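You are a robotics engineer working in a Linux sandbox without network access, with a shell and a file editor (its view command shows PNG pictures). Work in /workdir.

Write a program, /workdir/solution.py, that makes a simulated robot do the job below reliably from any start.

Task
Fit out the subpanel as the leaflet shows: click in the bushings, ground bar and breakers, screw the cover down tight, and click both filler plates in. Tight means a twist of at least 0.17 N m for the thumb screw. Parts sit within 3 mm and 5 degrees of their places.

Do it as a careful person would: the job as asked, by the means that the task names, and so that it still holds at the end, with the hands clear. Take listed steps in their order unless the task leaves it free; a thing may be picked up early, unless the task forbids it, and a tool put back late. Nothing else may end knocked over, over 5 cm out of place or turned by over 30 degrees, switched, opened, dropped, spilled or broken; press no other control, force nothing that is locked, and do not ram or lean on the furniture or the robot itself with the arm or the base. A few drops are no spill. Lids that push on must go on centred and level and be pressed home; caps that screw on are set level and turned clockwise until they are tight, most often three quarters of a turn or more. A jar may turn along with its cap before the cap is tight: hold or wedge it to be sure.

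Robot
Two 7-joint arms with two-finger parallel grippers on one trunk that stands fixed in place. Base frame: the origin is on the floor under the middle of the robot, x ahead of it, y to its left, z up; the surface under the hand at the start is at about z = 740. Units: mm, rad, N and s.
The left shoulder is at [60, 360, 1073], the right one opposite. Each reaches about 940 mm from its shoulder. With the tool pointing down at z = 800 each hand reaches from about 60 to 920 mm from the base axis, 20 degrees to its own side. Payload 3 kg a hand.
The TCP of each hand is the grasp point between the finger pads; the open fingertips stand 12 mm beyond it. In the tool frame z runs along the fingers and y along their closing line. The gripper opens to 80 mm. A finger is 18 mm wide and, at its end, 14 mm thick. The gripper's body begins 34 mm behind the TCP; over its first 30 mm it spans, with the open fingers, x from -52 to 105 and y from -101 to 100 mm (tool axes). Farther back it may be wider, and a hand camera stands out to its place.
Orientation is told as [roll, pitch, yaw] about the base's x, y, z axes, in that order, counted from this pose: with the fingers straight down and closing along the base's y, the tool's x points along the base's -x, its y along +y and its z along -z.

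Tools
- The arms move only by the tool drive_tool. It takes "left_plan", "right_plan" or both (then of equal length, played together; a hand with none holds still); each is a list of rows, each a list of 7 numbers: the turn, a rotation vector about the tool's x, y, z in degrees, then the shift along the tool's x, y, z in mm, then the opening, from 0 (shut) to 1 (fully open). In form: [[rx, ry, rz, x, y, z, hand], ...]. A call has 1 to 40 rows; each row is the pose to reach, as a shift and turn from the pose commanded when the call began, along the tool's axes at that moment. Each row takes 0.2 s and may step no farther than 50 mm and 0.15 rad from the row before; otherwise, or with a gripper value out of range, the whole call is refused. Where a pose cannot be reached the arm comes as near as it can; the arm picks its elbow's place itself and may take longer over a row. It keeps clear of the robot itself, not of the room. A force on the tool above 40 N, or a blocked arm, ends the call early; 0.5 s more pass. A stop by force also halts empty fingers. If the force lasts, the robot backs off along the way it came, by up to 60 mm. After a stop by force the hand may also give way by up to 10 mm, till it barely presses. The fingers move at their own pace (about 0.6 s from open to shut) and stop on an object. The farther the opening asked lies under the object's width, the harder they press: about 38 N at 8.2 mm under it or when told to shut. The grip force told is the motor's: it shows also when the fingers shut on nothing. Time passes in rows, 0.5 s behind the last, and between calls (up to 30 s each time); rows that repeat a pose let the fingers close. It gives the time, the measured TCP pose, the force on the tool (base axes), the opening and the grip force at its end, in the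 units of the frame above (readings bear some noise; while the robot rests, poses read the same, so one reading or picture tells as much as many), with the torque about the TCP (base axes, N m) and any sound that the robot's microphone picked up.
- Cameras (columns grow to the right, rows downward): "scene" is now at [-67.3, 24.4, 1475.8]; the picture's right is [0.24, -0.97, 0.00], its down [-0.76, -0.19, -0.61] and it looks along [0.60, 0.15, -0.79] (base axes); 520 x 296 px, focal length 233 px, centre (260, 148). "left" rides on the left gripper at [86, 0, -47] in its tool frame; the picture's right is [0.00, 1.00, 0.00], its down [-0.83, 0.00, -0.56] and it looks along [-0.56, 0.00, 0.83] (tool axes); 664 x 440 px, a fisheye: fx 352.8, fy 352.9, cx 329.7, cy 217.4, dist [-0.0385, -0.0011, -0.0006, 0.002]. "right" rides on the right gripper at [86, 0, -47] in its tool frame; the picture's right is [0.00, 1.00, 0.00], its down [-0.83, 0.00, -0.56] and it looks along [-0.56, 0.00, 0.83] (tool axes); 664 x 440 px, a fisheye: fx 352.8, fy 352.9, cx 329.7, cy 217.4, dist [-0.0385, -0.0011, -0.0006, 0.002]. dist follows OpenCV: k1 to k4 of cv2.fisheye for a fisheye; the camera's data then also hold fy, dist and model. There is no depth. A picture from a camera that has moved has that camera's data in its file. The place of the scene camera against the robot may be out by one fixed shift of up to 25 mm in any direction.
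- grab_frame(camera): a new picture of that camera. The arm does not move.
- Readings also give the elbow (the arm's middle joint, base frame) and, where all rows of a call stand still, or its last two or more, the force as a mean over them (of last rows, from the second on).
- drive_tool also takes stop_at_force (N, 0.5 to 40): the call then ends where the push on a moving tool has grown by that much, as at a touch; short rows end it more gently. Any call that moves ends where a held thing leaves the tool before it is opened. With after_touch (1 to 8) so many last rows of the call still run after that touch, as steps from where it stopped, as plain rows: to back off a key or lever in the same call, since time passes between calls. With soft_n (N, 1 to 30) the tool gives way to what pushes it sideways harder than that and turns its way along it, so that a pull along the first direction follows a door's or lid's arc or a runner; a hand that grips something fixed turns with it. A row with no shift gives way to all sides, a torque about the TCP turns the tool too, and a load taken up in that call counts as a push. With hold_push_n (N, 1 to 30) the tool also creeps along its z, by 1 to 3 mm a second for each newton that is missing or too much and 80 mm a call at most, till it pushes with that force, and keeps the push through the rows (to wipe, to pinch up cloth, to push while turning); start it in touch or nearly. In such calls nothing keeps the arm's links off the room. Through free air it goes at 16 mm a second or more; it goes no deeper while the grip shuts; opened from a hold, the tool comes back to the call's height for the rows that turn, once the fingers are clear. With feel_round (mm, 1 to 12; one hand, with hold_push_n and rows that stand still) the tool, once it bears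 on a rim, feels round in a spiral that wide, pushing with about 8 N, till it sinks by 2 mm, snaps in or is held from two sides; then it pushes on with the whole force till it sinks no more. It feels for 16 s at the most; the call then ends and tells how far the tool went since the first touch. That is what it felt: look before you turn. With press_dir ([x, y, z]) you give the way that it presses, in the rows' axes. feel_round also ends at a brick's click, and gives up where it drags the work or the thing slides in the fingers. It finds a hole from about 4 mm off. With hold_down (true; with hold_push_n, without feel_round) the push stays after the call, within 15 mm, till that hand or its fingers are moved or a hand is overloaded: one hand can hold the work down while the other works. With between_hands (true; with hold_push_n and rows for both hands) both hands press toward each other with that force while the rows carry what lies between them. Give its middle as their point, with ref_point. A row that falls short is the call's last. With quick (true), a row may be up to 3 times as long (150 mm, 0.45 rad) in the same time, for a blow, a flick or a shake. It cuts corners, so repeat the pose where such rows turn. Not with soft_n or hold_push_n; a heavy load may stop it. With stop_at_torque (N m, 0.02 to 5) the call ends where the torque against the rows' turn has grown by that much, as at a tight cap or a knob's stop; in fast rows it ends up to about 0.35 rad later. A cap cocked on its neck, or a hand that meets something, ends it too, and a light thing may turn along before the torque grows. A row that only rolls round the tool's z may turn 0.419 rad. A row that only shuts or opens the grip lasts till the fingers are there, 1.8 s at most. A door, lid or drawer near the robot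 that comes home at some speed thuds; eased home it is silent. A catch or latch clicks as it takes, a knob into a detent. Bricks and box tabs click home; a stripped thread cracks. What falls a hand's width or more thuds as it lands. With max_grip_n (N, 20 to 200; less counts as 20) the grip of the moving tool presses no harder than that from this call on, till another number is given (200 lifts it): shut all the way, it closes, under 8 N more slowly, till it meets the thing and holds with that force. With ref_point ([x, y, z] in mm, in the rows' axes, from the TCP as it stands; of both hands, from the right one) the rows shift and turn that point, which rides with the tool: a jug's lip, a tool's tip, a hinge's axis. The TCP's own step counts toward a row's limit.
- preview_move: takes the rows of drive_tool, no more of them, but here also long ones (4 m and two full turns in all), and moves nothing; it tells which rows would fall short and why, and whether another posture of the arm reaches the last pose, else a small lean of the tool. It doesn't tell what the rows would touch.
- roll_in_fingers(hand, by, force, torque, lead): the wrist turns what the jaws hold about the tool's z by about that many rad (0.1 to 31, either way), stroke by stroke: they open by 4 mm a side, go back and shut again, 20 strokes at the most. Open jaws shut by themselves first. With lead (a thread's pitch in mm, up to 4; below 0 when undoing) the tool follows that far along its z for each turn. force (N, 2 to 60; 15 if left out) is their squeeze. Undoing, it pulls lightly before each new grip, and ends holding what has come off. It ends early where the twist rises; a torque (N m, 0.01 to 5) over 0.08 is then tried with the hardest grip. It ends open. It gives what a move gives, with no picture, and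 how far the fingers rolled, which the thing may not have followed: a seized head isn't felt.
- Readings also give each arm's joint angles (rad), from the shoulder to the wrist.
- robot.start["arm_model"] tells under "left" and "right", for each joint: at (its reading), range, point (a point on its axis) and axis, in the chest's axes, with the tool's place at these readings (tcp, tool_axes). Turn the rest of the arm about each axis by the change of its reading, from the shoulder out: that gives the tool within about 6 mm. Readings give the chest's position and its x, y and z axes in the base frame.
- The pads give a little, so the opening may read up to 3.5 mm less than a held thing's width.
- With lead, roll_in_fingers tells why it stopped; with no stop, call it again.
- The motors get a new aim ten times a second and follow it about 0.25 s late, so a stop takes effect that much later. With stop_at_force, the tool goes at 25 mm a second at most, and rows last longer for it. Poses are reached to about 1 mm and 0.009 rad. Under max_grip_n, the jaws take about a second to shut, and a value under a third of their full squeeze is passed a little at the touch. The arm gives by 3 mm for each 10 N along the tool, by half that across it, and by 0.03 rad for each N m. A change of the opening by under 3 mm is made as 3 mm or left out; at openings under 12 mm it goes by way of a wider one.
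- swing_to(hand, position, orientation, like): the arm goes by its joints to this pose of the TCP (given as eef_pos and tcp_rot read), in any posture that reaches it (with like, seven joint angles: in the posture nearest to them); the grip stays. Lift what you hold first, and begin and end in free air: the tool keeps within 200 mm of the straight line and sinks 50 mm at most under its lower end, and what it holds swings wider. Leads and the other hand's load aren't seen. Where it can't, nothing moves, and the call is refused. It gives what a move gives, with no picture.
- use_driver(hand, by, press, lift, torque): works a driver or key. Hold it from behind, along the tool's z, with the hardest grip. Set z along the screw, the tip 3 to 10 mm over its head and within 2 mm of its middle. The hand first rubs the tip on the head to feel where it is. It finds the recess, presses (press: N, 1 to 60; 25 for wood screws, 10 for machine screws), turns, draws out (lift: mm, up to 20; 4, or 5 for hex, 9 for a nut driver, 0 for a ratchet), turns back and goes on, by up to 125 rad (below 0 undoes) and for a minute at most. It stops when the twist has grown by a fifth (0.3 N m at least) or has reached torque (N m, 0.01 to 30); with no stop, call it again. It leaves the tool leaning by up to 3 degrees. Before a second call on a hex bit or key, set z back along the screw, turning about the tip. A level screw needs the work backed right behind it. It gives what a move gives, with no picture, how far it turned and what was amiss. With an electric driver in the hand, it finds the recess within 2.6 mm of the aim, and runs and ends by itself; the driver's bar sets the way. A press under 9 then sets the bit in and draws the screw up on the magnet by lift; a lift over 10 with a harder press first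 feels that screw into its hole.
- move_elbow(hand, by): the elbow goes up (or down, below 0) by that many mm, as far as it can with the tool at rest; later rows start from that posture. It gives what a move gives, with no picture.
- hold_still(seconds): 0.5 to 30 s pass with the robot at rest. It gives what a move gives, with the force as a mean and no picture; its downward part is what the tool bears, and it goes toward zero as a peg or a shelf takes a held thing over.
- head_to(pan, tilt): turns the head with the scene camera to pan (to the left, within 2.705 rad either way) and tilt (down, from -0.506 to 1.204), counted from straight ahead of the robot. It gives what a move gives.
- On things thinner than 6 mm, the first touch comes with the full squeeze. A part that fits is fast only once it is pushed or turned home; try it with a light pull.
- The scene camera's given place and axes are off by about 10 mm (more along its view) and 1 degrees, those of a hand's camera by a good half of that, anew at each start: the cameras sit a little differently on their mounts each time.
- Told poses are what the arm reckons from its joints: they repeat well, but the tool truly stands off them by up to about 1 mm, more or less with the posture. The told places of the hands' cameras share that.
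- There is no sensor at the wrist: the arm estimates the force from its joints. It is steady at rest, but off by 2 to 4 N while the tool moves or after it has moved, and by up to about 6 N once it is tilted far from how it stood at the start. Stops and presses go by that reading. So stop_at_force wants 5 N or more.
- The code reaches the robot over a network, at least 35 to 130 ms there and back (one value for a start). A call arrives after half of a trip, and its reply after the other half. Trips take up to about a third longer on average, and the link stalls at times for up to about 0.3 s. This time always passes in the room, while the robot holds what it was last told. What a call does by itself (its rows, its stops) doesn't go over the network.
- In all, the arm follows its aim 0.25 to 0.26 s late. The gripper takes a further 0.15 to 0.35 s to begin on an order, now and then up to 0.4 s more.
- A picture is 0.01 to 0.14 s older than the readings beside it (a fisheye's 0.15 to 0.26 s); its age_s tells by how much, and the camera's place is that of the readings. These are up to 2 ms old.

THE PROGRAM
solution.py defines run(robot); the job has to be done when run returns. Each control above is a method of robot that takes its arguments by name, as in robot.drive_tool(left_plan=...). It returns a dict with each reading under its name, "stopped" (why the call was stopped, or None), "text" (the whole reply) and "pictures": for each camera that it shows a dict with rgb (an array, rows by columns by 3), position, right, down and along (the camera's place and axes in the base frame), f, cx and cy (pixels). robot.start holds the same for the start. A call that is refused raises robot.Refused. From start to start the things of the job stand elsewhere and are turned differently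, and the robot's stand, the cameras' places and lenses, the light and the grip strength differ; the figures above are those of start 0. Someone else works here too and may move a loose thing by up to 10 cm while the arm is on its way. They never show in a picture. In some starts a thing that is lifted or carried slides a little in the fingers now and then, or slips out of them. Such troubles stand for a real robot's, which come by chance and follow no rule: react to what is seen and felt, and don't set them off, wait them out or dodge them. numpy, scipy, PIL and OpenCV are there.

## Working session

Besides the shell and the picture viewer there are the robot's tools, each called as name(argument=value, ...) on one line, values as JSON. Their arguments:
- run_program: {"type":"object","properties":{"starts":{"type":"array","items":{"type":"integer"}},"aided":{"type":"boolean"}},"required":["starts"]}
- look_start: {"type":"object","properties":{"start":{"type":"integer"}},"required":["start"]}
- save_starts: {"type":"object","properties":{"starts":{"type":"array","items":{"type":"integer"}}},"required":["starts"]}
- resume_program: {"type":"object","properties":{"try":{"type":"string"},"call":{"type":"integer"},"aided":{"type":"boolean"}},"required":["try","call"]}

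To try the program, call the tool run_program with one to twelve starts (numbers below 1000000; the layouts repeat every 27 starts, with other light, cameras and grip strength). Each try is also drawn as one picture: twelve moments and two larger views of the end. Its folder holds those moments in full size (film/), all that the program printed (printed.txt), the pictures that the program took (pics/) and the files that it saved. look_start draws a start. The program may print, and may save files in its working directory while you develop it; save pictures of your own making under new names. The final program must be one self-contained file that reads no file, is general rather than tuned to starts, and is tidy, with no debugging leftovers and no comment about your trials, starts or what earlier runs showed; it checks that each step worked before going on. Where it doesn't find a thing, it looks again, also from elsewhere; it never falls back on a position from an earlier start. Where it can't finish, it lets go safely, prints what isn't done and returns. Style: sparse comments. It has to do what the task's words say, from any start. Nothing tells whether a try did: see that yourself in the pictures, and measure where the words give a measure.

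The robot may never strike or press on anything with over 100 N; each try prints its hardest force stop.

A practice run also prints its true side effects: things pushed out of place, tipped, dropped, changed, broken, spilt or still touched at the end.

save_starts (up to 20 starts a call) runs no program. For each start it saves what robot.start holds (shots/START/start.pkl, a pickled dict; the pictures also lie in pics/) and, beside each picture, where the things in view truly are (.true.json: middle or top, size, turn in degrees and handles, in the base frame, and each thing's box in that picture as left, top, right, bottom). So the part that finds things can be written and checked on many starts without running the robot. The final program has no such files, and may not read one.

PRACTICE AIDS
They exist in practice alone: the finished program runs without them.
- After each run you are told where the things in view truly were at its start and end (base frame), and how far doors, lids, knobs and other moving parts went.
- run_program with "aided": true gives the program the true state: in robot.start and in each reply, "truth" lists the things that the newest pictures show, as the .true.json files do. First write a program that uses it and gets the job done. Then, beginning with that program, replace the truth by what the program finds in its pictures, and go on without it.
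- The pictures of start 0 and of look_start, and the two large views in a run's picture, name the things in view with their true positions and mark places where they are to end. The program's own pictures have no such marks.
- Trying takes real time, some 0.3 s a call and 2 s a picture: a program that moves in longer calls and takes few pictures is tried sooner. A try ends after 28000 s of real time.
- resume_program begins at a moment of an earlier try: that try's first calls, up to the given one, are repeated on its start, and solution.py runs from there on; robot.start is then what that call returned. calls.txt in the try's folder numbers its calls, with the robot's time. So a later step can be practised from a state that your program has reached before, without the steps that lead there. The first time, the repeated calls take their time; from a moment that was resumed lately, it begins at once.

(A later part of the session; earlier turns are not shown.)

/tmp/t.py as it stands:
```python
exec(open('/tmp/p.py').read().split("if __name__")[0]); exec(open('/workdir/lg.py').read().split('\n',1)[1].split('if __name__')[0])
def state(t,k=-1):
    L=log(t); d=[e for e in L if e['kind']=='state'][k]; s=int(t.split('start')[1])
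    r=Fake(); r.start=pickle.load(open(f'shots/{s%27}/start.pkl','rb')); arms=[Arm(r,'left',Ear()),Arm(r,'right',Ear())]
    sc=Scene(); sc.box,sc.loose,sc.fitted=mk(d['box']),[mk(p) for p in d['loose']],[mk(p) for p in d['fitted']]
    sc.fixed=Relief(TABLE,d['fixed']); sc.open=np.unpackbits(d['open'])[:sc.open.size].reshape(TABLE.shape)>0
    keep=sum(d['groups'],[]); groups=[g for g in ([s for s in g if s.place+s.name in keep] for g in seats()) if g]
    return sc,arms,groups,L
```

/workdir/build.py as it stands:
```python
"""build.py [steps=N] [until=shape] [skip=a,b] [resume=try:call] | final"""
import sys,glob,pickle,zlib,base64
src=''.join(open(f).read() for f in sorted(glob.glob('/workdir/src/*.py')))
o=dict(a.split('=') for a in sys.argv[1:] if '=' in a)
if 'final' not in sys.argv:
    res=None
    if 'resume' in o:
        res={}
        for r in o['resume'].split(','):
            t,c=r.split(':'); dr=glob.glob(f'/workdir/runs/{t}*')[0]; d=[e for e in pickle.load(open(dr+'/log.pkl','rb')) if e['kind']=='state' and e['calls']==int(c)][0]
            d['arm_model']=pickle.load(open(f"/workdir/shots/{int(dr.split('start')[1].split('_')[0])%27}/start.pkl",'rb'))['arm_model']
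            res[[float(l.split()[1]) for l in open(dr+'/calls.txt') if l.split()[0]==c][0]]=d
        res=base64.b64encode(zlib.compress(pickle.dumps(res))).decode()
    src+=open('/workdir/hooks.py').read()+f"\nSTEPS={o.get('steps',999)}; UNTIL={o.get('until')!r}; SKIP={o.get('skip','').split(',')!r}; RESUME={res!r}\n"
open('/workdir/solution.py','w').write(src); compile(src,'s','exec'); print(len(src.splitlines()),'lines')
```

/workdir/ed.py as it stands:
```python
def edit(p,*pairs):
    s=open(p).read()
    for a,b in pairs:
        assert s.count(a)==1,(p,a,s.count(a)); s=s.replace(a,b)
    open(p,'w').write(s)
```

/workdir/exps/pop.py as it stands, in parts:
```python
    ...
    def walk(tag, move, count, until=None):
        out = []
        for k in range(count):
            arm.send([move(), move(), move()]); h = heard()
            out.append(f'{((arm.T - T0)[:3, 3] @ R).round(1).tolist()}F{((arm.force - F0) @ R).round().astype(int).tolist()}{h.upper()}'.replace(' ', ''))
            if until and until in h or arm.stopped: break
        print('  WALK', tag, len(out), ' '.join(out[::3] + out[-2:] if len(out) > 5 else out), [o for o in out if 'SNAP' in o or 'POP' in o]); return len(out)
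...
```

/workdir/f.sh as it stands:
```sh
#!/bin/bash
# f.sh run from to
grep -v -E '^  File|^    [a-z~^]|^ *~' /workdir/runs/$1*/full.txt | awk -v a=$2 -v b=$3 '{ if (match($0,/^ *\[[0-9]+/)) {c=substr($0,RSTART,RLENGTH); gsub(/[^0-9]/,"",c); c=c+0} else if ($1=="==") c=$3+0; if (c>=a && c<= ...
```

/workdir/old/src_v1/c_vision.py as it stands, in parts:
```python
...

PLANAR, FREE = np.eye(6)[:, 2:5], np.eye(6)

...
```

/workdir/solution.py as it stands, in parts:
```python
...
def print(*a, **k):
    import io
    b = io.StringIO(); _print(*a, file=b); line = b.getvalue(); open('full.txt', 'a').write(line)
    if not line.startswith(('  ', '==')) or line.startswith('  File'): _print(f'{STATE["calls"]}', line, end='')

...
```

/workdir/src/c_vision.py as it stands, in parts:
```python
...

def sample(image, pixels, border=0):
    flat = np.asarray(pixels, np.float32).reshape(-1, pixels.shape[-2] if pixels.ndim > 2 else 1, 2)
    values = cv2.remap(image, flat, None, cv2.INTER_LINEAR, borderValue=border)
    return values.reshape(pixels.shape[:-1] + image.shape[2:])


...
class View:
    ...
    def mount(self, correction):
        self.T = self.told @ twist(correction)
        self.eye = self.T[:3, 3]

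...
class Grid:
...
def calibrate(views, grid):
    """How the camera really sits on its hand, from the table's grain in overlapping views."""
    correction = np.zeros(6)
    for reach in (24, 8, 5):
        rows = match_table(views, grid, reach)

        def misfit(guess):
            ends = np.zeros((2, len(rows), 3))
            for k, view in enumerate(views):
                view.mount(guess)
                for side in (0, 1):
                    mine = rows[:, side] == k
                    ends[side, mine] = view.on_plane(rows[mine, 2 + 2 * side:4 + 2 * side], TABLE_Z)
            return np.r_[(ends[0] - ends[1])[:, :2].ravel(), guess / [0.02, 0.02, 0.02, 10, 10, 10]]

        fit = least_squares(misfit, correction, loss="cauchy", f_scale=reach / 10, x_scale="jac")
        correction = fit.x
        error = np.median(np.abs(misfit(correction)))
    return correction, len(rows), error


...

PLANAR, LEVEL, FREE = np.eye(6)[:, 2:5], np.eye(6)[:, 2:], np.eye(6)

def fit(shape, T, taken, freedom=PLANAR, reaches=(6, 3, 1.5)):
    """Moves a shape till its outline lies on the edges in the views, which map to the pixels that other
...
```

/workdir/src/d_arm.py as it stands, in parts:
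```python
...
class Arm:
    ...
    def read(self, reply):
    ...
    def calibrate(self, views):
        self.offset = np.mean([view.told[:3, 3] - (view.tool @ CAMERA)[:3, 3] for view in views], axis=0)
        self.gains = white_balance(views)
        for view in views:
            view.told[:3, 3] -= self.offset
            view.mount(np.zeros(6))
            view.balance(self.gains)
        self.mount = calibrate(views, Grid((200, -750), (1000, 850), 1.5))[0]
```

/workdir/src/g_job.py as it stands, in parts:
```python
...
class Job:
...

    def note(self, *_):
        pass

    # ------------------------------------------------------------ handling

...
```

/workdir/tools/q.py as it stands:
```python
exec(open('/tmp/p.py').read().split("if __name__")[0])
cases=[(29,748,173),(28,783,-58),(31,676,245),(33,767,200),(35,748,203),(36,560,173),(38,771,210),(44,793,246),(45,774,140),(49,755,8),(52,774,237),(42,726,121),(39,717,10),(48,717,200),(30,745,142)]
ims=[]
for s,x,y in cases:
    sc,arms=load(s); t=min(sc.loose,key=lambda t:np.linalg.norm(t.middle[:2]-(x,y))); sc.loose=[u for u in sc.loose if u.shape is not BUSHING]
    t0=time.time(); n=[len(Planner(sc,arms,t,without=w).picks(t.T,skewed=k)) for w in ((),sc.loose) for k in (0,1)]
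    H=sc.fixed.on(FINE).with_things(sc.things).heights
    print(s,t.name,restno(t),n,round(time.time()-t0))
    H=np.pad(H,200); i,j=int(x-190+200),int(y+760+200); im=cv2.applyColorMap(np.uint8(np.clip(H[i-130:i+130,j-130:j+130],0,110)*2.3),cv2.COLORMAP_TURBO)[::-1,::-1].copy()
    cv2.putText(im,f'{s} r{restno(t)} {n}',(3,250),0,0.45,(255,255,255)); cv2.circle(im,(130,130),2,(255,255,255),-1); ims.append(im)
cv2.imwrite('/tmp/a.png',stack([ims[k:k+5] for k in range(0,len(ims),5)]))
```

```bash
cd /workdir && grep -n -B6 -A6 "miss" runs/038_start120/full.txt | cut -c1-220 | head -70; cat exps/drops.py; which pyflakes pylint vulture ruff flake8
```

```text
106-  put_down  right [364.  46. 797.] tilt 74 w 42 
107-   [541|67] down 1.07 [ 1.1 -0.1  0. ] [-0.3 -0.   0. ]
108-== call 544 t=973 wall=940 red breaker
109-  pick red breaker left [369.  41. 794.] tilt 0 w 42 
110-   [551|68] pick 0.91 [ 0.6 -0.5  0. ] [-0.  -0.  -0.1]
111-      [554] drive_tool stopped in row 1 (left hand): the force on the tool passed its limit at 40 N (the readings are from after the stop) 
112:   [554|68] miss 50.7 [-0.2  0.4  0.7] [ 0.  -0.1 -0.2]
113-the left hand did not get hold of the red breaker
114-   [572|73] look [] [370.  40. 773.] [0. 0. 0.]
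115-== call 572 t=1013 wall=970 red breaker
116-  pick red breaker right [369.  42. 794.] tilt 0 w 42 
117-   [579|74] pick 0.9 [0.1 0.3 0. ] [0.  0.  0.3]
118-  install  right [590.  56. 820.] tilt 0 w 42 slot 5
--
164-  put_down  right [360.  13. 795.] tilt 67 w 42 
165-   [742|82] down 1.21 [ 1.  -1.3 -0.8] [-0.1  0.   0.1]
166-== call 745 t=1324 wall=1227 red breaker
167-  pick red breaker left [368.  11. 794.] tilt 0 w 42 
168-   [752|83] pick 0.91 [ 0.3 -1.3  0. ] [-0.  -0.   0.1]
169-      [755] drive_tool stopped in row 1 (left hand): the force on the tool passed its limit at 40 N (the readings are from after the stop) 
170:   [755|83] miss 51.5 [ 0.1 -0.   0.5] [-0.   0.4 -0.1]
171-the left hand did not get hold of the red breaker
172-   [776|88] look [] [370.  10. 773.] [0. 0. 0.]
173-== call 776 t=1371 wall=1257 red breaker
174-  pick red breaker right [368.  12. 794.] tilt 0 w 42 
175-   [780|89] pick 0.91 [0.  0.5 0. ] [-0.  -0.   0.1]
176-  install  right [590.  -1. 820.] tilt 0 w 42 slot 8

PLANS = {
    'pale': dict(skip=(), drops={'bushing': ['box', 'box', 'pile'], 'ground bar': ['box']}, until='double breaker'),
    'pile': dict(skip=('bushing', 'ground bar'), drops={'double breaker': ['pile', 'cover'], 'breaker': ['pile', 'wall', 'pile']}, until='cover', most=5),
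    'inbox': dict(skip=('bushing', 'ground bar'), drops={'breaker': ['seat', 'box']}, until='cover', most=4),
    'top': dict(skip=('bushing', 'ground bar', 'breaker', 'double breaker'), drops={'thumb screw': ['top', 'top'], 'filler plate': ['top']}, until=None, most=2),
}
def main(job):
    global UNTIL
    key = round(job.robot.start['left_eef_pos'][0], 1); name = WHICH[min(WHICH, key=lambda k: abs(k - key))]; plan = PLANS[name]; print('plan', name, key)
    job.groups = [g[:plan.get('most', 4)] for g in job.groups if g[0].shape.name not in plan['skip']]; UNTIL = plan['until']
    if plan['until'] == 'cover': job.groups = job.groups[:plan['most']] + [g for g in job.groups if g[0].shape is COVER]
    rnd = np.random.default_rng(int(key * 10)); install = Job.install
    def dropping(self, stop):
        arm, thing = stop.arm, stop.arm.thing; todo = plan['drops'].get(thing.shape.name)
        if not todo or STATE.get('dropped') is stop.seat.shape and rnd.random() < 0.5: STATE['dropped'] = None; return install(self, stop)
        kind = todo.pop(0); STATE['dropped'] = stop.seat.shape; box = self.scene.box.T; here = apply(stop.T @ arm.hold, thing.shape.middle)
        if kind == 'seat': p = here + (0, 0, 70)
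        elif kind == 'box': p = apply(box, (rnd.uniform(-60, 120), rnd.uniform(-70, 50), 150))
        elif kind == 'top': p = apply(box, (rnd.uniform(-110, 110), rnd.uniform(50, 70), 130))
        elif kind == 'wall': p = apply(box, (rnd.uniform(-60, 60), -106, 140))
        elif kind == 'cover': p = apply([t for t in self.scene.loose if t.shape is COVER][0].T, (rnd.uniform(-60, 60), 55, 110))
        else: p = min((t for t in self.scene.loose if t.shape in (NARROW, WIDE)), key=lambda t: np.linalg.norm(t.middle - (450, 0, 750))).middle + (*rnd.normal(0, 14, 2), 100)
        for spin in (0, 1, -1, 2, -2, 3):
            T = shift(p - here) @ about(here, turn(Z, spin + rnd.normal(0, 0.3) * (kind != 'seat'))) @ stop.T
            q, ok = arm.kinematics.solve(T)
            if ok[0]: break
        else: return install(self, stop)
        self.travel(arm, T, q[0]); print('DROP', kind, thing.name, p.round()); arm.thing = None; arm.set_fingers(stop.width + 15); arm.set_fingers(0); arm.thing = thing
        raise Lost(arm)
    Job.install = dropping
    job.run()which: no pyflakes in (/usr/local/sbin:/usr/local/bin:/usr/sbin:/usr/bin:/sbin:/bin)
which: no pylint in (/usr/local/sbin:/usr/local/bin:/usr/sbin:/usr/bin:/sbin:/bin)
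which: no vulture in (/usr/local/sbin:/usr/local/bin:/usr/sbin:/usr/bin:/sbin:/bin)
which: no ruff in (/usr/local/sbin:/usr/local/bin:/usr/sbin:/usr/bin:/sbin:/bin)
which: no flake8 in (/usr/local/sbin:/usr/local/bin:/usr/sbin:/usr/bin:/sbin:/bin)
```

```bash
cd /workdir && ls runs/038_start120; awk '$1>=549 && $1<=557' runs/038_start120/calls.txt | cut -c1-600; grep -l "passed its limit at 40" runs/0[23]*/full.txt | wc -l; grep -h -A1 "passed its limit at 40" runs/0[23]*/full.txt | cut -c1-130 | grep -v "^--" | head -60
```

```text
calls.txt
film
film.png
full.txt
log.pkl
pics
printed.txt
solution.py
549 985.3 s drive_tool
550 986.4 s hold_still
551 986.4 s grab_frame
552 987.5 s drive_tool
553 991.5 s drive_tool
554 992.5 s drive_tool
555 993.9 s drive_tool
556 995.5 s drive_tool
557 996.8 s drive_tool
10
      [821] drive_tool stopped in row 9 (left hand): the force on the tool passed its limit at 40 N (the readings are from after t
  install  left [590. -39. 820.] tilt 0 w 42 slot 10
      [323] drive_tool stopped in row 11 (left hand): the force on the tool passed its limit at 40 N (the readings are from after 
   [323|48] down 0.4 [ 0.7 -0.4 -0.4] [ 0.1  0.2 -0.2]
      [119] drive_tool stopped in row 4 (right hand): the force on the tool passed its limit at 40 N (the readings are from after 
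   [126|32] touch 1.4 [89.6 71.3 40.9]
      [327] drive_tool stopped in row 1 (right hand): the force on the tool passed its limit at 40 N (the readings are from after 
      [335] drive_tool heard: snap 
      [146] drive_tool stopped in row 2 (right hand): the force on the tool passed its limit at 40 N (the readings are from after 
   [146|33] round 0.8 [ 0.3 -0.3  0.8] [0. 0. 0.]
      [721] drive_tool stopped in row 8 (right hand): the force on the tool passed its limit at 40 N (the readings are from after 
   [721|76] press True [50.7 -0.9 80.6]
      [475] drive_tool stopped in row 6 (left hand): the force on the tool passed its limit at 40 N (the readings are from after t
   [475|51] press True [-27.5  -0.1  80.4]
      [244] drive_tool stopped in row 10 (left hand): the force on the tool passed its limit at 40 N (the readings are from after 
   [245|37] feel 1.1 [ 0.3 -0.   1.1] [0. 0. 0.]
      [349] drive_tool stopped in row 2 (right hand): the force on the tool passed its limit at 40 N (the readings are from after 
   [349|55] round 0.7 [ 0.8 -1.2  0.7] [0. 0. 0.]
      [1469] drive_tool stopped in row 13 (left hand): the force on the tool passed its limit at 40 N (the readings are from after
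   [1469|134] press (36, False) [ 8.9 11.9 93.1]
      [1680] drive_tool stopped in row 13 (left hand): the force on the tool passed its limit at 40 N (the readings are from after
   [1680|134] press (36, False) [66.6 11.3 92.9]
      [370] drive_tool stopped in row 1 (right hand): the force on the tool passed its limit at 40 N (the readings are from after 
      [371] drive_tool stopped in row 2 (right hand): the held thing left the tool 
      [504] drive_tool stopped in row 9 (left hand): the force on the tool passed its limit at 40 N (the readings are from after t
  install  left [590.  88. 821.] tilt 0 w 42.0 slot 3
      [554] drive_tool stopped in row 1 (left hand): the force on the tool passed its limit at 40 N (the readings are from after t
   [554|68] miss 50.7 [-0.2  0.4  0.7] [ 0.  -0.1 -0.2]
      [755] drive_tool stopped in row 1 (left hand): the force on the tool passed its limit at 40 N (the readings are from after t
   [755|83] miss 51.5 [ 0.1 -0.   0.5] [-0.   0.4 -0.1]
      [120] drive_tool stopped in row 4 (right hand): the force on the tool passed its limit at 40 N (the readings are from after 
   [127|32] touch 0.9 [89.2 71.6 40.4]
```

```bash
cd /workdir && python - <<'E'
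from ed import edit
import re
s=open('src/c_vision.py').read()
s=''.join(l for l in s.splitlines(True) if 'DEBUG' not in l)
open('src/c_vision.py','w').write(s)
edit('src/c_vision.py',("PLANAR, LEVEL, FREE = np.eye(6)[:, 2:5], np.eye(6)[:, 2:], np.eye(6)","PLANAR, FREE = np.eye(6)[:, 2:5], np.eye(6)"),
 ("""        fit = least_squares(misfit, correction, loss="cauchy", f_scale=reach / 10, x_scale="jac")
        correction = fit.x
        error = np.median(np.abs(misfit(correction)))
    return correction, len(rows), error
""","""        correction = least_squares(misfit, correction, loss="cauchy", f_scale=reach / 10, x_scale="jac").x
        for view in views:
            view.mount(correction)
    return correction
"""),
 ("""    flat = np.asarray(pixels, np.float32).reshape(-1, pixels.shape[-2] if pixels.ndim > 2 else 1, 2)
    values = cv2.remap(image, flat, None, cv2.INTER_LINEAR, borderValue=border)""","""    rows = np.asarray(pixels, np.float32).reshape(-1, pixels.shape[-2] if pixels.ndim > 2 else 1, 2)
    values = cv2.remap(image, rows, None, cv2.INTER_LINEAR)"""),
 ("def sample(image, pixels, border=0):","def sample(image, pixels):"))
edit('src/d_arm.py',("1.5))[0]","1.5))"))
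edit('src/g_job.py',("""    def note(self, *_):
        pass

""",""))
edit('build.py',("if 'final' not in sys.argv:\n","if 'final' in sys.argv:\n    src=''.join(l for l in src.splitlines(True) if not l.strip().startswith('self.note('))\nelse:\n"))
E
grep -n "border=\|LEVEL\b" src/*.py; tail -c 200 src/c_vision.py; python build.py final; python - <<'E'
import ast,collections,re
s=open('/workdir/solution.py').read(); t=ast.parse(s)
defs=[n.name for n in ast.walk(t) if isinstance(n,(ast.FunctionDef,ast.ClassDef))]
names=collections.Counter([n.id for n in ast.walk(t) if isinstance(n,ast.Name) and isinstance(n.ctx,ast.Load)]+[n.attr for n in ast.walk(t) if isinstance(n,ast.Attribute) and isinstance(n.ctx,ast.Load)])
print('unused defs',[d for d in defs if not names[d]])
print('unused stores',sorted({n.id for n in ast.walk(t) if isinstance(n,ast.Name) and isinstance(n.ctx,ast.Store) and not names[n.id]}|{n.attr for n in ast.walk(t) if isinstance(n,ast.Attribute) and isinstance(n.ctx,ast.Store) and not names[n.attr]}))
print('imports',[a.asname or a.name for n in ast.walk(t) if isinstance(n,(ast.Import,ast.ImportFrom)) for a in n.names if not names[a.asname or a.name]])
for f in ast.walk(t):
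    if isinstance(f,ast.FunctionDef):
        loads={n.id for n in ast.walk(f) if isinstance(n,ast.Name) and isinstance(n.ctx,ast.Load)}
        st={n.id for n in ast.walk(f) if isinstance(n,ast.Name) and isinstance(n.ctx,ast.Store)}|{a.arg for a in f.args.args}
        u=st-loads-{'_','self'}
        if u: print(f.name,u)
print('long lines',sum(len(l)>120 for l in s.splitlines()),max(len(l) for l in s.splitlines()))
E
```

```text
- apply(thing.T, thing.shape.corners)[:, 2]
        if share > thing.share + 0.12 and moved.max() > 2.5 and moved.min() > -2.5:
            thing.T, thing.share = T, share
    inspect(thing, seen_in)
2537 lines
unused defs ['__post_init__']
unused stores ['_']
imports []
classify {'mask'}
long lines 35 140
```

```bash
cd /workdir && python build.py
```

```text
2640 lines
```

run_program(starts=[125,126,127,128,129,130])

```text
start 125: the program ran to its end; ended at 3243 s after 1518 calls; force stops 0; side effects: none; picture: runs/039_start125/film.png
truly, at the start (base frame, mm): panel cover middle [522.0, 422.0, 759.0], turned 153.0 degrees; cable bushing middle [815.0, -335.0, 751.0], turned 98.0 degrees; cable bushing middle [378.0, -146.0, 751.0], turned -54.0 degrees; cable bushing middle [774.0, -178.0, 751.0], turned -131.0 degrees; ground bar middle [792.0, 244.0, 745.0], turned 131.0 degrees; fifty amp breaker middle [659.0, -312.0, 773.0], turned -86.0 degrees; thirty amp breaker middle [463.0, -117.0, 759.0], turned 86.0 degrees; twenty amp breaker middle [712.0, -441.0, 749.0], turned -63.0 degrees; ground fault breaker middle [620.0, -125.0, 750.0], turned -71.0 degrees; fifteen amp breaker middle [548.0, -300.0, 749.0], turned -15.0 degrees; twenty amp breaker middle [366.0, -271.0, 749.0], turned 105.0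 degrees; ground fault breaker middle [542.0, -221.0, 773.0], turned -87.0 degrees; fifteen amp breaker middle [664.0, -213.0, 749.0], turned 139.0 degrees; thumb screw middle [801.0, -94.0, 755.0], turned 52.0 degrees; thumb screw middle [859.0, -215.0, 755.0], turned -35.0 degrees; thumb screw middle [705.0, -69.0, 755.0], turned 34.0 degrees
truly, at the end (base frame, mm): panel cover middle [590.0, 80.0, 820.0], turned -90.0 degrees; cable bushing middle [661.0, -10.0, 756.0], turned -148.0 degrees; fifty amp breaker middle [590.0, 175.0, 799.0], turned -90.0 degrees; thirty amp breaker middle [590.0, 138.0, 799.0], turned -90.0 degrees; twenty amp breaker middle [590.0, 109.0, 799.0], turned -90.0 degrees; ground fault breaker middle [590.0, 33.0, 799.0], turned -90.0 degrees; fifteen amp breaker middle [590.0, 70.0, 799.0], turned -90.0 degrees; twenty amp breaker middle [590.0, 51.0, 799.0], turned -90.0 degrees; ground fault breaker middle [590.0, 90.0, 799.0], turned -90.0 degrees; fifteen amp breaker middle [590.0, 14.0, 799.0], turned -90.0 degrees; thumb screw middle [673.0, -63.0, 813.0], turned 26.0 degrees; thumb screw middle [507.0, -63.0, 813.0], turned -155.0 degrees; thumb screw middle [507.0, 223.0, 813.0], turned 97.0 degrees; thumb screw middle [673.0, 223.0, 813.0], turned -68.0 degrees; filler plate middle [590.0, -5.0, 816.0], turned -89.0 degrees; filler plate middle [590.0, -24.0, 816.0], turned 91.0 degrees
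285 the ground bar slipped out of the left hand
386 the orange double breaker slipped out of the right hand
420 the orange double breaker slipped out of the right hand
546 the right hand did not get hold of the green double breaker
601 the right hand met something on its way to the red breaker
898 the blue breaker slipped out of the right hand
947 the blue breaker slipped out of the right hand
1151 the thumb screw is not where it was
1242 the thumb screw is not fast in corner 1
1254 the thumb screw is not fast in corner 1
1360 the thumb screw does not go into corner 4
1516 END call 1516 t 3243.5 wall 2472 caught 15 MB 685

start 126: the program ran to its end; ended at 2861 s after 1244 calls; force stops 1, the hardest at 40 N; side effects: none; picture: runs/039_start126/film.png
truly, at the start (base frame, mm): panel cover middle [593.0, 373.0, 759.0], turned -10.0 degrees; cable bushing middle [768.0, -120.0, 751.0], turned -84.0 degrees; cable bushing middle [428.0, -337.0, 751.0], turned 127.0 degrees; cable bushing middle [860.0, -419.0, 751.0], turned -131.0 degrees; cable bushing middle [631.0, -198.0, 751.0], turned 154.0 degrees; ground bar middle [775.0, 140.0, 745.0], turned -77.0 degrees; fifty amp breaker middle [672.0, -372.0, 759.0], turned -74.0 degrees; thirty amp breaker middle [505.0, -193.0, 759.0], turned 103.0 degrees; twenty amp breaker middle [672.0, -275.0, 749.0], turned 21.0 degrees; ground fault breaker middle [771.0, -278.0, 749.0], turned 115.0 degrees; fifteen amp breaker middle [540.0, -289.0, 749.0], turned 132.0 degrees; twenty amp breaker middle [339.0, -340.0, 749.0], turned -175.0 degrees; ground fault breaker middle [591.0, -498.0, 749.0], turned 6.0 degrees; fifteen amp breaker middle [437.0, -477.0, 749.0], turned -149.0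 degrees; thumb screw middle [723.0, 137.0, 755.0], turned -15.0 degrees; thumb screw middle [752.0, -196.0, 755.0], turned -33.0 degrees
truly, at the end (base frame, mm): panel cover middle [590.0, 30.0, 820.0], turned -90.0 degrees; fifty amp breaker middle [590.0, 125.0, 799.0], turned -90.0 degrees; thirty amp breaker middle [590.0, 87.0, 799.0], turned -90.0 degrees; twenty amp breaker middle [590.0, 2.0, 799.0], turned -90.0 degrees; ground fault breaker middle [590.0, -17.0, 799.0], turned -90.0 degrees; fifteen amp breaker middle [590.0, -36.0, 799.0], turned -90.0 degrees; twenty amp breaker middle [590.0, 59.0, 799.0], turned -90.0 degrees; ground fault breaker middle [590.0, 40.0, 799.0], turned -90.0 degrees; fifteen amp breaker middle [590.0, 21.0, 799.0], turned -90.0 degrees; thumb screw middle [673.0, 173.0, 813.0], turned 66.0 degrees; thumb screw middle [507.0, 173.0, 813.0], turned -87.0 degrees; thumb screw middle [673.0, -113.0, 813.0], turned -172.0 degrees; thumb screw middle [507.0, -113.0, 813.0], turned -142.0 degrees; filler plate middle [591.0, -55.0, 816.0], turned 90.0 degrees; filler plate middle [591.0, -74.0, 816.0], turned -90.0 degrees
174 the left hand did not get hold of the bushing
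1238 END call 1238 t 2861.0 wall 2110 caught 15 MB 598

start 127: the program ran to its end; ended at 3151 s after 1377 calls; force stops 0; side effects: none; picture: runs/039_start127/film.png
truly, at the start (base frame, mm): panel cover middle [565.0, 431.0, 759.0], turned 138.0 degrees; cable bushing middle [502.0, -221.0, 751.0], turned 55.0 degrees; cable bushing middle [820.0, -293.0, 751.0], turned 79.0 degrees; cable bushing middle [933.0, -247.0, 751.0], turned 172.0 degrees; cable bushing middle [713.0, -431.0, 751.0], turned -130.0 degrees; ground bar middle [793.0, 236.0, 748.0], turned -80.0 degrees; fifty amp breaker middle [607.0, -356.0, 759.0], turned 36.0 degrees; thirty amp breaker middle [433.0, -130.0, 759.0], turned 170.0 degrees; twenty amp breaker middle [587.0, -510.0, 749.0], turned 13.0 degrees; ground fault breaker middle [668.0, -203.0, 749.0], turned -71.0 degrees; fifteen amp breaker middle [726.0, -503.0, 749.0], turned 110.0 degrees; twenty amp breaker middle [490.0, -336.0, 749.0], turned -170.0 degrees; ground fault breaker middle [778.0, -168.0, 749.0], turned 114.0 degrees; fifteen amp breaker middle [711.0, -267.0, 749.0], turned 109.0 degrees; thumb screw middle [906.0, -342.0, 755.0], turned -11.0 degrees; thumb screw middle [615.0, -143.0, 755.0], turned 23.0 degrees
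truly, at the end (base frame, mm): panel cover middle [641.0, 30.0, 820.0], turned -90.0 degrees; fifty amp breaker middle [640.0, 125.0, 799.0], turned -90.0 degrees; thirty amp breaker middle [640.0, 87.0, 799.0], turned -90.0 degrees; twenty amp breaker middle [640.0, 58.0, 799.0], turned -89.0 degrees; ground fault breaker middle [640.0, -17.0, 799.0], turned -90.0 degrees; fifteen amp breaker middle [640.0, 21.0, 799.0], turned -90.0 degrees; twenty amp breaker middle [640.0, 1.0, 799.0], turned -90.0 degrees; ground fault breaker middle [640.0, 39.0, 799.0], turned -90.0 degrees; fifteen amp breaker middle [640.0, -37.0, 799.0], turned -90.0 degrees; thumb screw middle [723.0, -113.0, 813.0], turned -84.0 degrees; thumb screw middle [729.0, 171.0, 822.0], turned 61.0 degrees; thumb screw middle [557.0, -113.0, 813.0], turned 33.0 degrees; thumb screw middle [557.0, 173.0, 813.0], turned -112.0 degrees; filler plate middle [842.0, -87.0, 751.0], turned -40.0 degrees
892 the thumb screw is not fast in corner 1
905 the thumb screw is not fast in corner 1
1377 not done: thumb screw in corner 1
1377 not done: filler plate in slot 11
1377 not done: filler plate in slot 12
1377 END call 1377 t 3151.0 wall 2406 caught 13 MB 655

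start 128: the program ran to its end; ended at 2571 s after 1104 calls; force stops 1, the hardest at 40 N; side effects: none; picture: runs/039_start128/film.png
truly, at the start (base frame, mm): panel cover middle [516.0, 392.0, 759.0], turned 135.0 degrees; cable bushing middle [789.0, -328.0, 751.0], turned 172.0 degrees; cable bushing middle [430.0, -403.0, 751.0], turned 176.0 degrees; cable bushing middle [898.0, -396.0, 751.0], turned -10.0 degrees; cable bushing middle [787.0, -239.0, 751.0], turned 160.0 degrees; ground bar middle [759.0, 156.0, 745.0], turned 69.0 degrees; fifty amp breaker middle [570.0, -222.0, 760.0], turned -90.0 degrees; thirty amp breaker middle [740.0, -40.0, 773.0], turned 2.0 degrees; twenty amp breaker middle [392.0, -206.0, 749.0], turned 51.0 degrees; ground fault breaker middle [633.0, -481.0, 749.0], turned -22.0 degrees; fifteen amp breaker middle [454.0, -504.0, 749.0], turned 118.0 degrees; twenty amp breaker middle [794.0, -145.0, 749.0], turned 122.0 degrees; ground fault breaker middle [417.0, -316.0, 749.0], turned -55.0 degrees; fifteen amp breaker middle [761.0, -535.0, 749.0], turned -72.0 degrees; thumb screw middle [714.0, -180.0, 755.0], turned 14.0 degrees; thumb screw middle [911.0, -290.0, 755.0], turned 82.0 degrees
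truly, at the end (base frame, mm): panel cover middle [590.0, -20.0, 820.0], turned -90.0 degrees; fifty amp breaker middle [590.0, 75.0, 799.0], turned -90.0 degrees; thirty amp breaker middle [590.0, 37.0, 799.0], turned -90.0 degrees; twenty amp breaker middle [590.0, -49.0, 799.0], turned -90.0 degrees; ground fault breaker middle [590.0, -11.0, 799.0], turned -90.0 degrees; fifteen amp breaker middle [590.0, -86.0, 799.0], turned -90.0 degrees; twenty amp breaker middle [590.0, 9.0, 799.0], turned -90.0 degrees; ground fault breaker middle [590.0, -67.0, 799.0], turned -90.0 degrees; fifteen amp breaker middle [590.0, -30.0, 799.0], turned -89.0 degrees; thumb screw middle [673.0, -163.0, 813.0], turned 139.0 degrees; thumb screw middle [507.0, -163.0, 813.0], turned -90.0 degrees; thumb screw middle [507.0, 123.0, 813.0], turned -16.0 degrees; thumb screw middle [673.0, 123.0, 813.0], turned 25.0 degrees; filler plate middle [590.0, -125.0, 816.0], turned -90.0 degrees; filler plate middle [590.0, -106.0, 816.0], turned -90.0 degrees
1104 END call 1104 t 2571.2 wall 1972 caught 15 MB 544

start 129: the program ran to its end; ended at 2770 s after 1200 calls; force stops 2, the hardest at 51 N; side effects: none; picture: runs/039_start129/film.png
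truly, at the start (base frame, mm): panel cover middle [514.0, 544.0, 759.0], turned -154.0 degrees; cable bushing middle [692.0, -317.0, 751.0], turned 67.0 degrees; cable bushing middle [734.0, 23.0, 751.0], turned -87.0 degrees; cable bushing middle [651.0, -15.0, 751.0], turned -94.0 degrees; cable bushing middle [774.0, -166.0, 751.0], turned 53.0 degrees; fifty amp breaker middle [547.0, -57.0, 759.0], turned -65.0 degrees; thirty amp breaker middle [360.0, -170.0, 759.0], turned 66.0 degrees; twenty amp breaker middle [473.0, -194.0, 749.0], turned 123.0 degrees; ground fault breaker middle [377.0, 9.0, 749.0], turned -20.0 degrees; fifteen amp breaker middle [696.0, -78.0, 749.0], turned 133.0 degrees; twenty amp breaker middle [423.0, 135.0, 749.0], turned 43.0 degrees; ground fault breaker middle [578.0, -317.0, 749.0], turned -100.0 degrees; fifteen amp breaker middle [812.0, -315.0, 749.0], turned 118.0 degrees; thumb screw middle [750.0, 73.0, 755.0], turned 26.0 degrees; thumb screw middle [891.0, -77.0, 752.0], turned -84.0 degrees; thumb screw middle [774.0, -117.0, 755.0], turned -81.0 degrees
truly, at the end (base frame, mm): panel cover middle [590.0, 180.0, 820.0], turned -90.0 degrees; cable bushing middle [661.0, 90.0, 756.0], turned 111.0 degrees; fifty amp breaker middle [590.0, 275.0, 799.0], turned -90.0 degrees; thirty amp breaker middle [590.0, 237.0, 799.0], turned -90.0 degrees; twenty amp breaker middle [590.0, 208.0, 799.0], turned -89.0 degrees; ground fault breaker middle [590.0, 190.0, 799.0], turned -90.0 degrees; fifteen amp breaker middle [590.0, 114.0, 799.0], turned -89.0 degrees; twenty amp breaker middle [590.0, 152.0, 799.0], turned -90.0 degrees; ground fault breaker middle [590.0, 133.0, 799.0], turned -89.0 degrees; fifteen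 amp breaker middle [590.0, 170.0, 799.0], turned -90.0 degrees; thumb screw middle [673.0, 323.0, 813.0], turned 129.0 degrees; thumb screw middle [507.0, 323.0, 813.0], turned 126.0 degrees; thumb screw middle [673.0, 37.0, 813.0], turned -116.0 degrees; thumb screw middle [507.0, 37.0, 813.0], turned -39.0 degrees; filler plate middle [590.0, 95.0, 816.0], turned -89.0 degrees; filler plate middle [590.0, 76.0, 816.0], turned -89.0 degrees
742 the right arm finds no clear way
1200 END call 1200 t 2770.1 wall 2085 caught 15 MB 604

start 130: the program ran to its end; ended at 3013 s after 1314 calls; force stops 2, the hardest at 46 N; side effects: none; picture: runs/039_start130/film.png
truly, at the start (base frame, mm): panel cover middle [611.0, 397.0, 759.0], turned -171.0 degrees; cable bushing middle [791.0, -120.0, 751.0], turned -19.0 degrees; cable bushing middle [739.0, -82.0, 751.0], turned -5.0 degrees; cable bushing middle [876.0, -405.0, 751.0], turned 22.0 degrees; cable bushing middle [529.0, -380.0, 751.0], turned 78.0 degrees; ground bar middle [753.0, 9.0, 745.0], turned 75.0 degrees; fifty amp breaker middle [727.0, -330.0, 759.0], turned -168.0 degrees; thirty amp breaker middle [393.0, -14.0, 759.0], turned 95.0 degrees; twenty amp breaker middle [644.0, -180.0, 749.0], turned 101.0 degrees; ground fault breaker middle [631.0, -282.0, 749.0], turned -78.0 degrees; fifteen amp breaker middle [443.0, -365.0, 749.0], turned -32.0 degrees; twenty amp breaker middle [359.0, -223.0, 749.0], turned 126.0 degrees; ground fault breaker middle [686.0, -441.0, 749.0], turned 126.0 degrees; fifteen amp breaker middle [891.0, -250.0, 749.0], turned 9.0 degrees; thumb screw middle [780.0, -405.0, 755.0], turned -67.0 degrees; thumb screw middle [490.0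, -210.0, 755.0], turned -9.0 degrees
truly, at the end (base frame, mm): panel cover middle [589.0, 80.0, 820.0], turned -90.0 degrees; fifty amp breaker middle [590.0, 175.0, 799.0], turned -91.0 degrees; thirty amp breaker middle [590.0, 137.0, 799.0], turned -90.0 degrees; twenty amp breaker middle [590.0, 51.0, 799.0], turned -90.0 degrees; ground fault breaker middle [590.0, 89.0, 799.0], turned -90.0 degrees; fifteen amp breaker middle [590.0, 70.0, 799.0], turned -90.0 degrees; twenty amp breaker middle [590.0, 108.0, 799.0], turned -90.0 degrees; ground fault breaker middle [590.0, 33.0, 799.0], turned -90.0 degrees; fifteen amp breaker middle [590.0, 13.0, 799.0], turned -90.0 degrees; thumb screw middle [507.0, 223.0, 813.0], turned -66.0 degrees; thumb screw middle [673.0, -63.0, 813.0], turned 163.0 degrees; thumb screw middle [673.0, 223.0, 813.0], turned -163.0 degrees; thumb screw middle [507.0, -63.0, 813.0], turned -149.0 degrees; filler plate middle [590.0, -25.0, 816.0], turned 90.0 degrees; filler plate middle [590.0, -6.0, 816.0], turned 90.0 degrees
329 the left arm finds no clear way
456 the orange double breaker slipped out of the right hand
835 the thumb screw is not where it was
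1314 END call 1314 t 3012.9 wall 2280 caught 15 MB 604
```

```bash
cd /workdir && ./f.sh 039_start127 790 1010 210; echo; ./f.sh 039_start125 1150 1400 170 | grep -v "stopped" | head -120
```

```text
   [791|60] middle [ 1.  -1.5  0.2] [ -0.3 -45.5  33.6] [   0.4    0.  -180. ]
   [792|60] end True [ -1.7 -45.7  33.9] [   0.4    0.  -180. ]
   [793|60] end True [ -1.7 -45.7  33.9] [   0.4    0.  -180. ]
   [796|60] middle [-0.7 -0.4 -0.2] [ -0.9 -45.9  33.9] [   0.4    0.  -180. ]
      [809] roll_in_fingers stopped: the twist at the wrist rose to the torque asked for [ 556.4 -112.6  830.9]
   [809|60] roll the twist at the wrist rose to the torque asked for [142.7 -83.4  90.9]
      [811] drive_tool stopped in row 3 (right hand): the torque grew by the amount asked 
   [811|60] twist ('stopped in row 3 (right hand): the torque grew by the amount asked; the commanded pose is now the measured one', 23.8, ['right_wrist_torque: [-0.03, -0.13, -0.02]']) [142.7 -83.3  90.9]
== call 814 t=1608 wall=1280 thumb screw
  pick thumb screw right [ 906. -341.  769.] tilt 22 w 24 
   [818|61] pick 0.94 [ 0.4 -0.3  0. ] [0. 0. 0.]
  install  right [ 722. -114.  831.] tilt 22 w 24 corner 3
   [831|61] feel 1.6 [-1.1 -0.2  1.6] [0. 0. 0.]
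      [845] roll_in_fingers stopped: the twist at the wrist rose to the torque asked for [ 722.7 -112.4  828.1]
   [845|61] roll the twist at the wrist rose to the torque asked for [142.5  82.9  88.1]
      [847] drive_tool stopped in row 3 (right hand): the torque grew by the amount asked 
   [847|61] twist ('stopped in row 3 (right hand): the torque grew by the amount asked; the commanded pose is now the measured one', 23.8, ['right_wrist_torque: [0.27, 0.32, 0.03]']) [142.4  82.9  88.1]
== call 850 t=1822 wall=1427 thumb screw
  pick thumb screw right [ 614. -150.  767.] tilt 22 w 24 
   [854|62] pick 0.79 [0. 0. 0.] [ 0.  0. -0.]
  install  right [716. 170. 830.] tilt 22 w 24 corner 1
   [869|62] feel 0.5 [-0.3  0.5  0.5] [0. 0. 0.]
   [887|62] roll None [-144.8   79.4   94.1]
   [889|62] twist (None, 28.9, ['left_wrist_torque: [0.27, -0.37, -0.11]']) [-144.    79.6   94.2]
the thumb screw is not fast in corner 1
      [900] roll_in_fingers stopped: the grip shut on nothing [723.6 174.4 837.5]
   [900|62] roll the grip shut on nothing [-144.3   83.7   97.5]
   [902|62] twist (None, 16.0, ['left_wrist_torque: [0.25, 0.07, 0.08]']) [-144.1   83.7   97.6]
the thumb screw is not fast in corner 1
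   [920|67] look ['thumb screw'] [723.3 174.6 813. ] [0. 0. 0.]

   [1168|121] look [] [ 859.5 -212.4  755. ] [0. 0. 0.]
== call 1168 t=2138 wall=1699 thumb screw
  pick thumb screw right [ 859. -213.  768.] tilt 7 w 24 
   [1172|122] pick 0.97 [-0.5  0.1  0. ] [0.  0.  0.1]
  install  right [508. -63. 829.] tilt 7 w 24 corner 2
   [1185|122] feel 8.2 [0.2 0.3 8.2] [0. 0. 0.]
   [1186|122] round 3.2 [-1.2 -0.5  3.2] [0. 0. 0.]
   [1200|122] roll the twist at the wrist rose to the torque asked for [142.9 -83.2  88.8]
   [1202|122] twist (None, 23.6, ['right_wrist_torque: [0.51, -0.12, 0.34]']) [143.1 -83.1  88.8]
== call 1205 t=2358 wall=1840 thumb screw
  pick thumb screw right [712. -68. 770.] tilt 22 w 24 
   [1209|123] pick 0.62 [-0.6  0.1  0. ] [0. 0. 0.]
  install  right [670. 221. 833.] tilt 22 w 24 corner 1
   [1223|123] feel 4.3 [-0.1 -0.4  4.3] [0. 0. 0.]
   [1224|123] round -4.1 [-1.3 -0.5 -4.1] [0. 0. 0.]
   [1237|123] roll the grip shut on nothing [-146.2   82.3   95.3]
   [1239|123] twist (None, 0.0, ['left_wrist_torque: [0.14, 0.16, -0.15]']) [-146.6   82.2   95.6]
the thumb screw is not fast in corner 1
   [1249|123] roll the jaws are shut, and hold nothing [-145.2   82.9   96.2]
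   [1251|123] twist (None, 0.0, ['left_wrist_torque: [0.14, 0.08, -0.02]']) [-145.    83.    96.5]
the thumb screw is not fast in corner 1
   [1269|128] look [] [673.3 226.4 813. ] [0. 0. 0.]
== call 1269 t=2513 wall=1959 thumb screw
  pick thumb screw right [ 890. -156.  768.] tilt 30 w 24 
   [1276|129] pick 0.97 [ 0.  -0.5  0. ] [0. 0. 0.]
  install  right [670. 221. 829.] tilt 30 w 24 corner 1
   [1290|129] feel 6.9 [-0.1 -0.1  6.9] [0. 0. 0.]
   [1291|129] round 1.3 [ 1.3 -0.9  1.3] [0. 0. 0.]
   [1308|129] roll the twist at the wrist rose to the torque asked for [-141.8   82.6   90.9]
== call 1313 t=2736 wall=2094 thumb screw
  pick filler plate left [780.  99. 762.] tilt 7 w 5 
   [1317|130] pick 0.79 [0. 1. 0.] [0. 0. 0.]
  put_down  left [ 401. -135.  762.] tilt 7 w 5 
   [1327|130] down -0.3 [-0.5  0.1  0.2] [-0.1  0.1 -0.2]
== call 1330 t=2768 wall=2118 thumb screw
  pick thumb screw left [803. 109. 758.] tilt 22 w 24 
   [1335|131] pick 0.82 [0.3 0.  0.9] [0.  0.2 0. ]
  install  left [510. 230. 832.] tilt 67 w 24 corner 4
   [1349|131] feel 11.86 [-0.5 -0.2 11.9] [0. 0. 0.]
   [1350|131] round 4.66 [ 2.7 -1.3  4.7] [0. 0. 0.]
   [1351|131] round 4.66 [ 2.7 -1.2  4.7] [0. 0. 0.]
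   [1357|131] feel 11.76 [ 0.8  1.  11.8] [0. 0. 0.]
   [1358|131] round 4.86 [ 2.6 -0.9  4.9] [0. 0. 0.]
   [1359|131] round 4.86 [ 2.6 -0.8  4.9] [0. 0. 0.]
the thumb screw does not go into corner 4
  put_down  left [449. 227. 830.] tilt 67 w 24 
   [1367|131] down -1.19 [ 1.  -0.3  0.6] [ 0.   0.3 -0. ]
   [1386|136] look [] [449.4 227.  830.1] [0. 0. 0.]
== call 1386 t=2863 wall=2191 thumb screw
  pick thumb screw right [447. 223. 772.] tilt 0 w 24 
   [1392|137] pick 0.94 [-1.  1.  0.] [0.  0.  0.5]
  install  right [508. 225. 834.] tilt 0 w 24 corner 4
```

View /workdir/runs/039_start127/film.png

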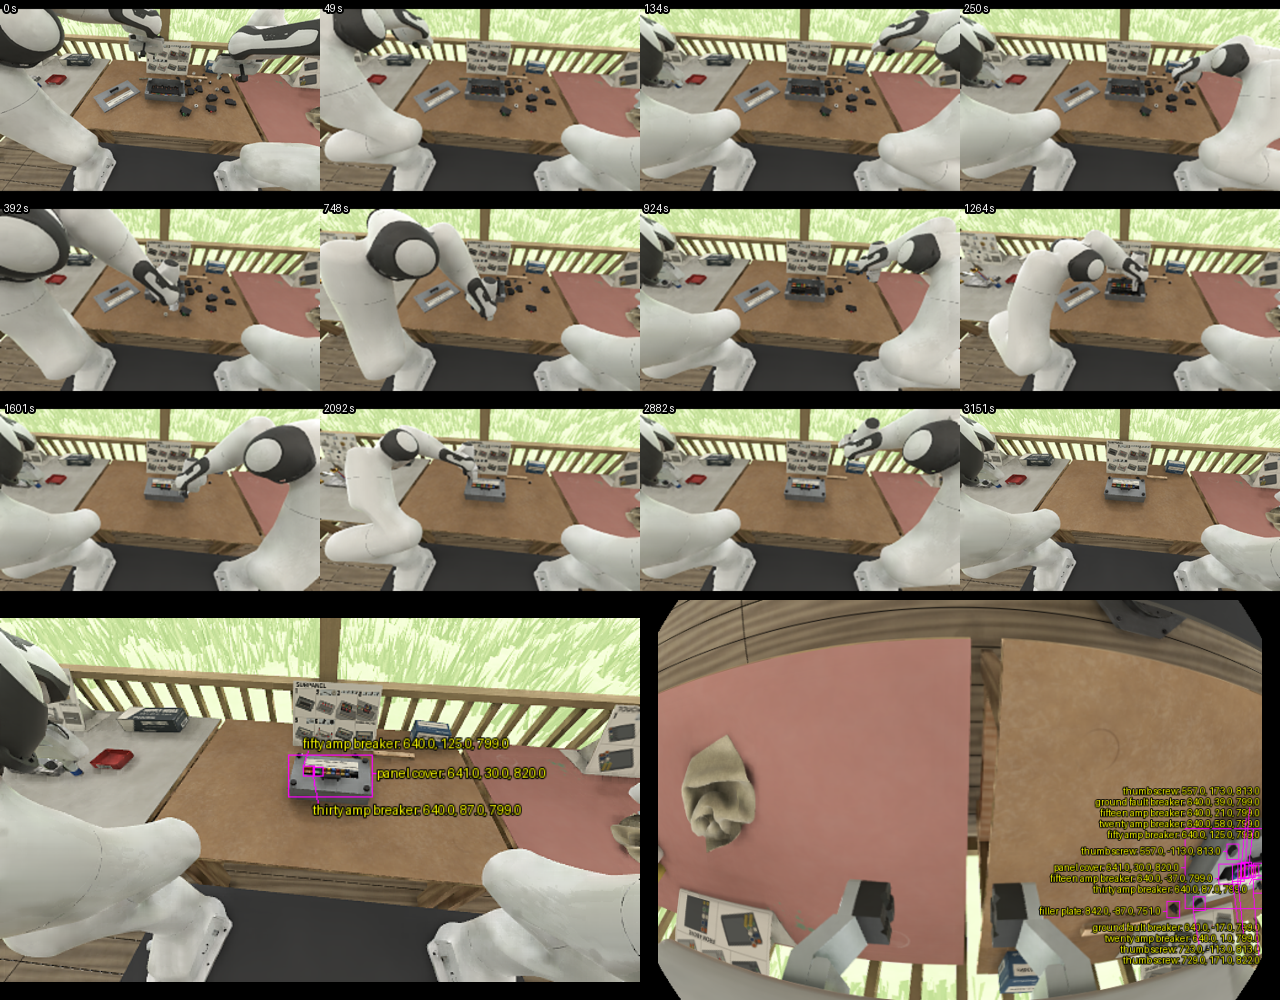

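```bash
cd /workdir && cat /tmp/q.py; ls runs/039_start127/pics | sed -n 118,140p; ls runs/039_start127/film; awk '$1>=850 && $1<=892' runs/039_start127/calls.txt | tr '\n' ';'; cat lg.py
```

```text
exec(open('/tmp/t.py').read())
rows=[]
for n in sys.argv[2:]:
    v=picview(sys.argv[1],n); print(n,v.level,v.brown); rows.append([draw(v,[]),classes(v)])
cv2.imwrite('/tmp/a.png',stack(rows))
1093_right.png
1096_right.json
1096_right.png
1100_right.json
1100_right.png
110_right.json
110_right.png
113_right.json
113_right.png
1155_left.json
1155_left.png
1158_left.json
1158_left.png
1161_left.json
1161_left.png
1164_left.json
1164_left.png
1167_left.json
1167_left.png
1170_left.json
1170_left.png
1173_left.json
1173_left.png
00_0s.png
01_49s.png
02_134s.png
03_250s.png
04_392s.png
05_748s.png
06_924s.png
07_1264s.png
08_1601s.png
09_2092s.png
10_2882s.png
11_3151s.png
850 1822.4 s drive_tool;851 1826.7 s swing_to;852 1828.0 s drive_tool;853 1829.1 s hold_still;854 1829.2 s grab_frame;855 1830.3 s drive_tool;856 1834.3 s drive_tool;857 1835.5 s drive_tool;858 1836.9 s drive_tool;859 1838.5 s drive_tool;860 1842.3 s swing_to;861 1845.4 s swing_to;862 1847.6 s swing_to;863 1848.6 s drive_tool;864 1851.6 s drive_tool;865 1852.4 s drive_tool;866 1853.2 s drive_tool;867 1854.0 s drive_tool;868 1857.7 s drive_tool;869 1858.5 s drive_tool;870 1859.4 s drive_tool;871 1860.9 s drive_tool;872 1862.7 s drive_tool;873 1864.3 s drive_tool;874 1865.3 s drive_tool;875 1867.5 s swing_to;876 1869.6 s swing_to;877 1871.4 s swing_to;878 1873.1 s swing_to;879 1875.3 s drive_tool;880 1876.1 s drive_tool;881 1876.9 s drive_tool;882 1877.7 s drive_tool;883 1879.2 s drive_tool;884 1955.7 s roll_in_fingers;885 2022.6 s roll_in_fingers;886 2092.0 s roll_in_fingers;887 2155.8 s roll_in_fingers;888 2157.0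 s drive_tool;889 2160.6 s drive_tool;890 2161.8 s drive_tool;891 2163.4 s drive_tool;892 2164.8 s drive_tool;exec(open('/tmp/o.py').read())
def log(t):
    f=glob.glob(f'/workdir/runs/{t}*/log.pkl')[0]; L=pickle.load(open(f,'rb')); L[0]['dir']=f[:-8]; return L
def view(L,n):
    e=[e for e in L if e['kind']=='view' and e['n']==n][0]; T=e['told']
    fs=sorted(glob.glob(L[0]['dir']+'/pics/*.png'),key=lambda f:int(os.path.basename(f).split('_')[0]))[3:]
    return View(dict(rgb=cv2.imdecode(e['png'],1) if 'png' in e else cv2.imread(fs[n-1])[...,::-1],right=T[:3,0],down=T[:3,1],along=T[:3,2],position=T[:3,3],f=e['focal'][0],fy=e['focal'][1],cx=e['centre'][0],cy=e['centre'][1],dist=e['dist']),e['tool'],e['gap'],e['mount'],e.get('gains',1.0))
def fits(L,n): return [e for e in L if e['kind']=='fit' and e['n']==n]
def mk(p): return Thing(SH[p[0]],p[1],p[2],p[3])
def picview(run,name,gap=50):
    import json
    j=json.load(open(f'/workdir/runs/{run}/pics/{name}.json')); j['rgb']=cv2.imread(f'/workdir/runs/{run}/pics/{name}.png')[...,::-1].copy()
    T=pose(Rotation.from_matrix(np.c_[j['right'],j['down'],j['along']]).as_matrix(),j['position'])
    return View(j,T@inv(CAMERA),gap,np.zeros(6))
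def classes(v):
    c=np.zeros(v.rgb.shape,np.uint8)
    for k,col in (('table',(60,110,160)),('grey',(150,60,60)),('dark',(70,70,70)),('pale',(255,255,255)),('toggle',(0,0,255))): c[v.looks[k]]=col
    return c[::-1,::-1]
if __name__=='__main__' and len(sys.argv)>2 and sys.argv[0].endswith('lg.py'):
    L=log(sys.argv[1]); ims=[]
    for n in map(int,sys.argv[2:]):
        v=view(L,n); im=draw(v,[Thing(SH[e['shape']],e['T']) for e in fits(L,n)]); cv2.putText(im,str(n),(5,20),0,0.6,(0,255,255),2); ims.append(im)
    cv2.imwrite('/tmp/a.png',stack([ims[k:k+2] for k in range(0,len(ims),2)]))
```

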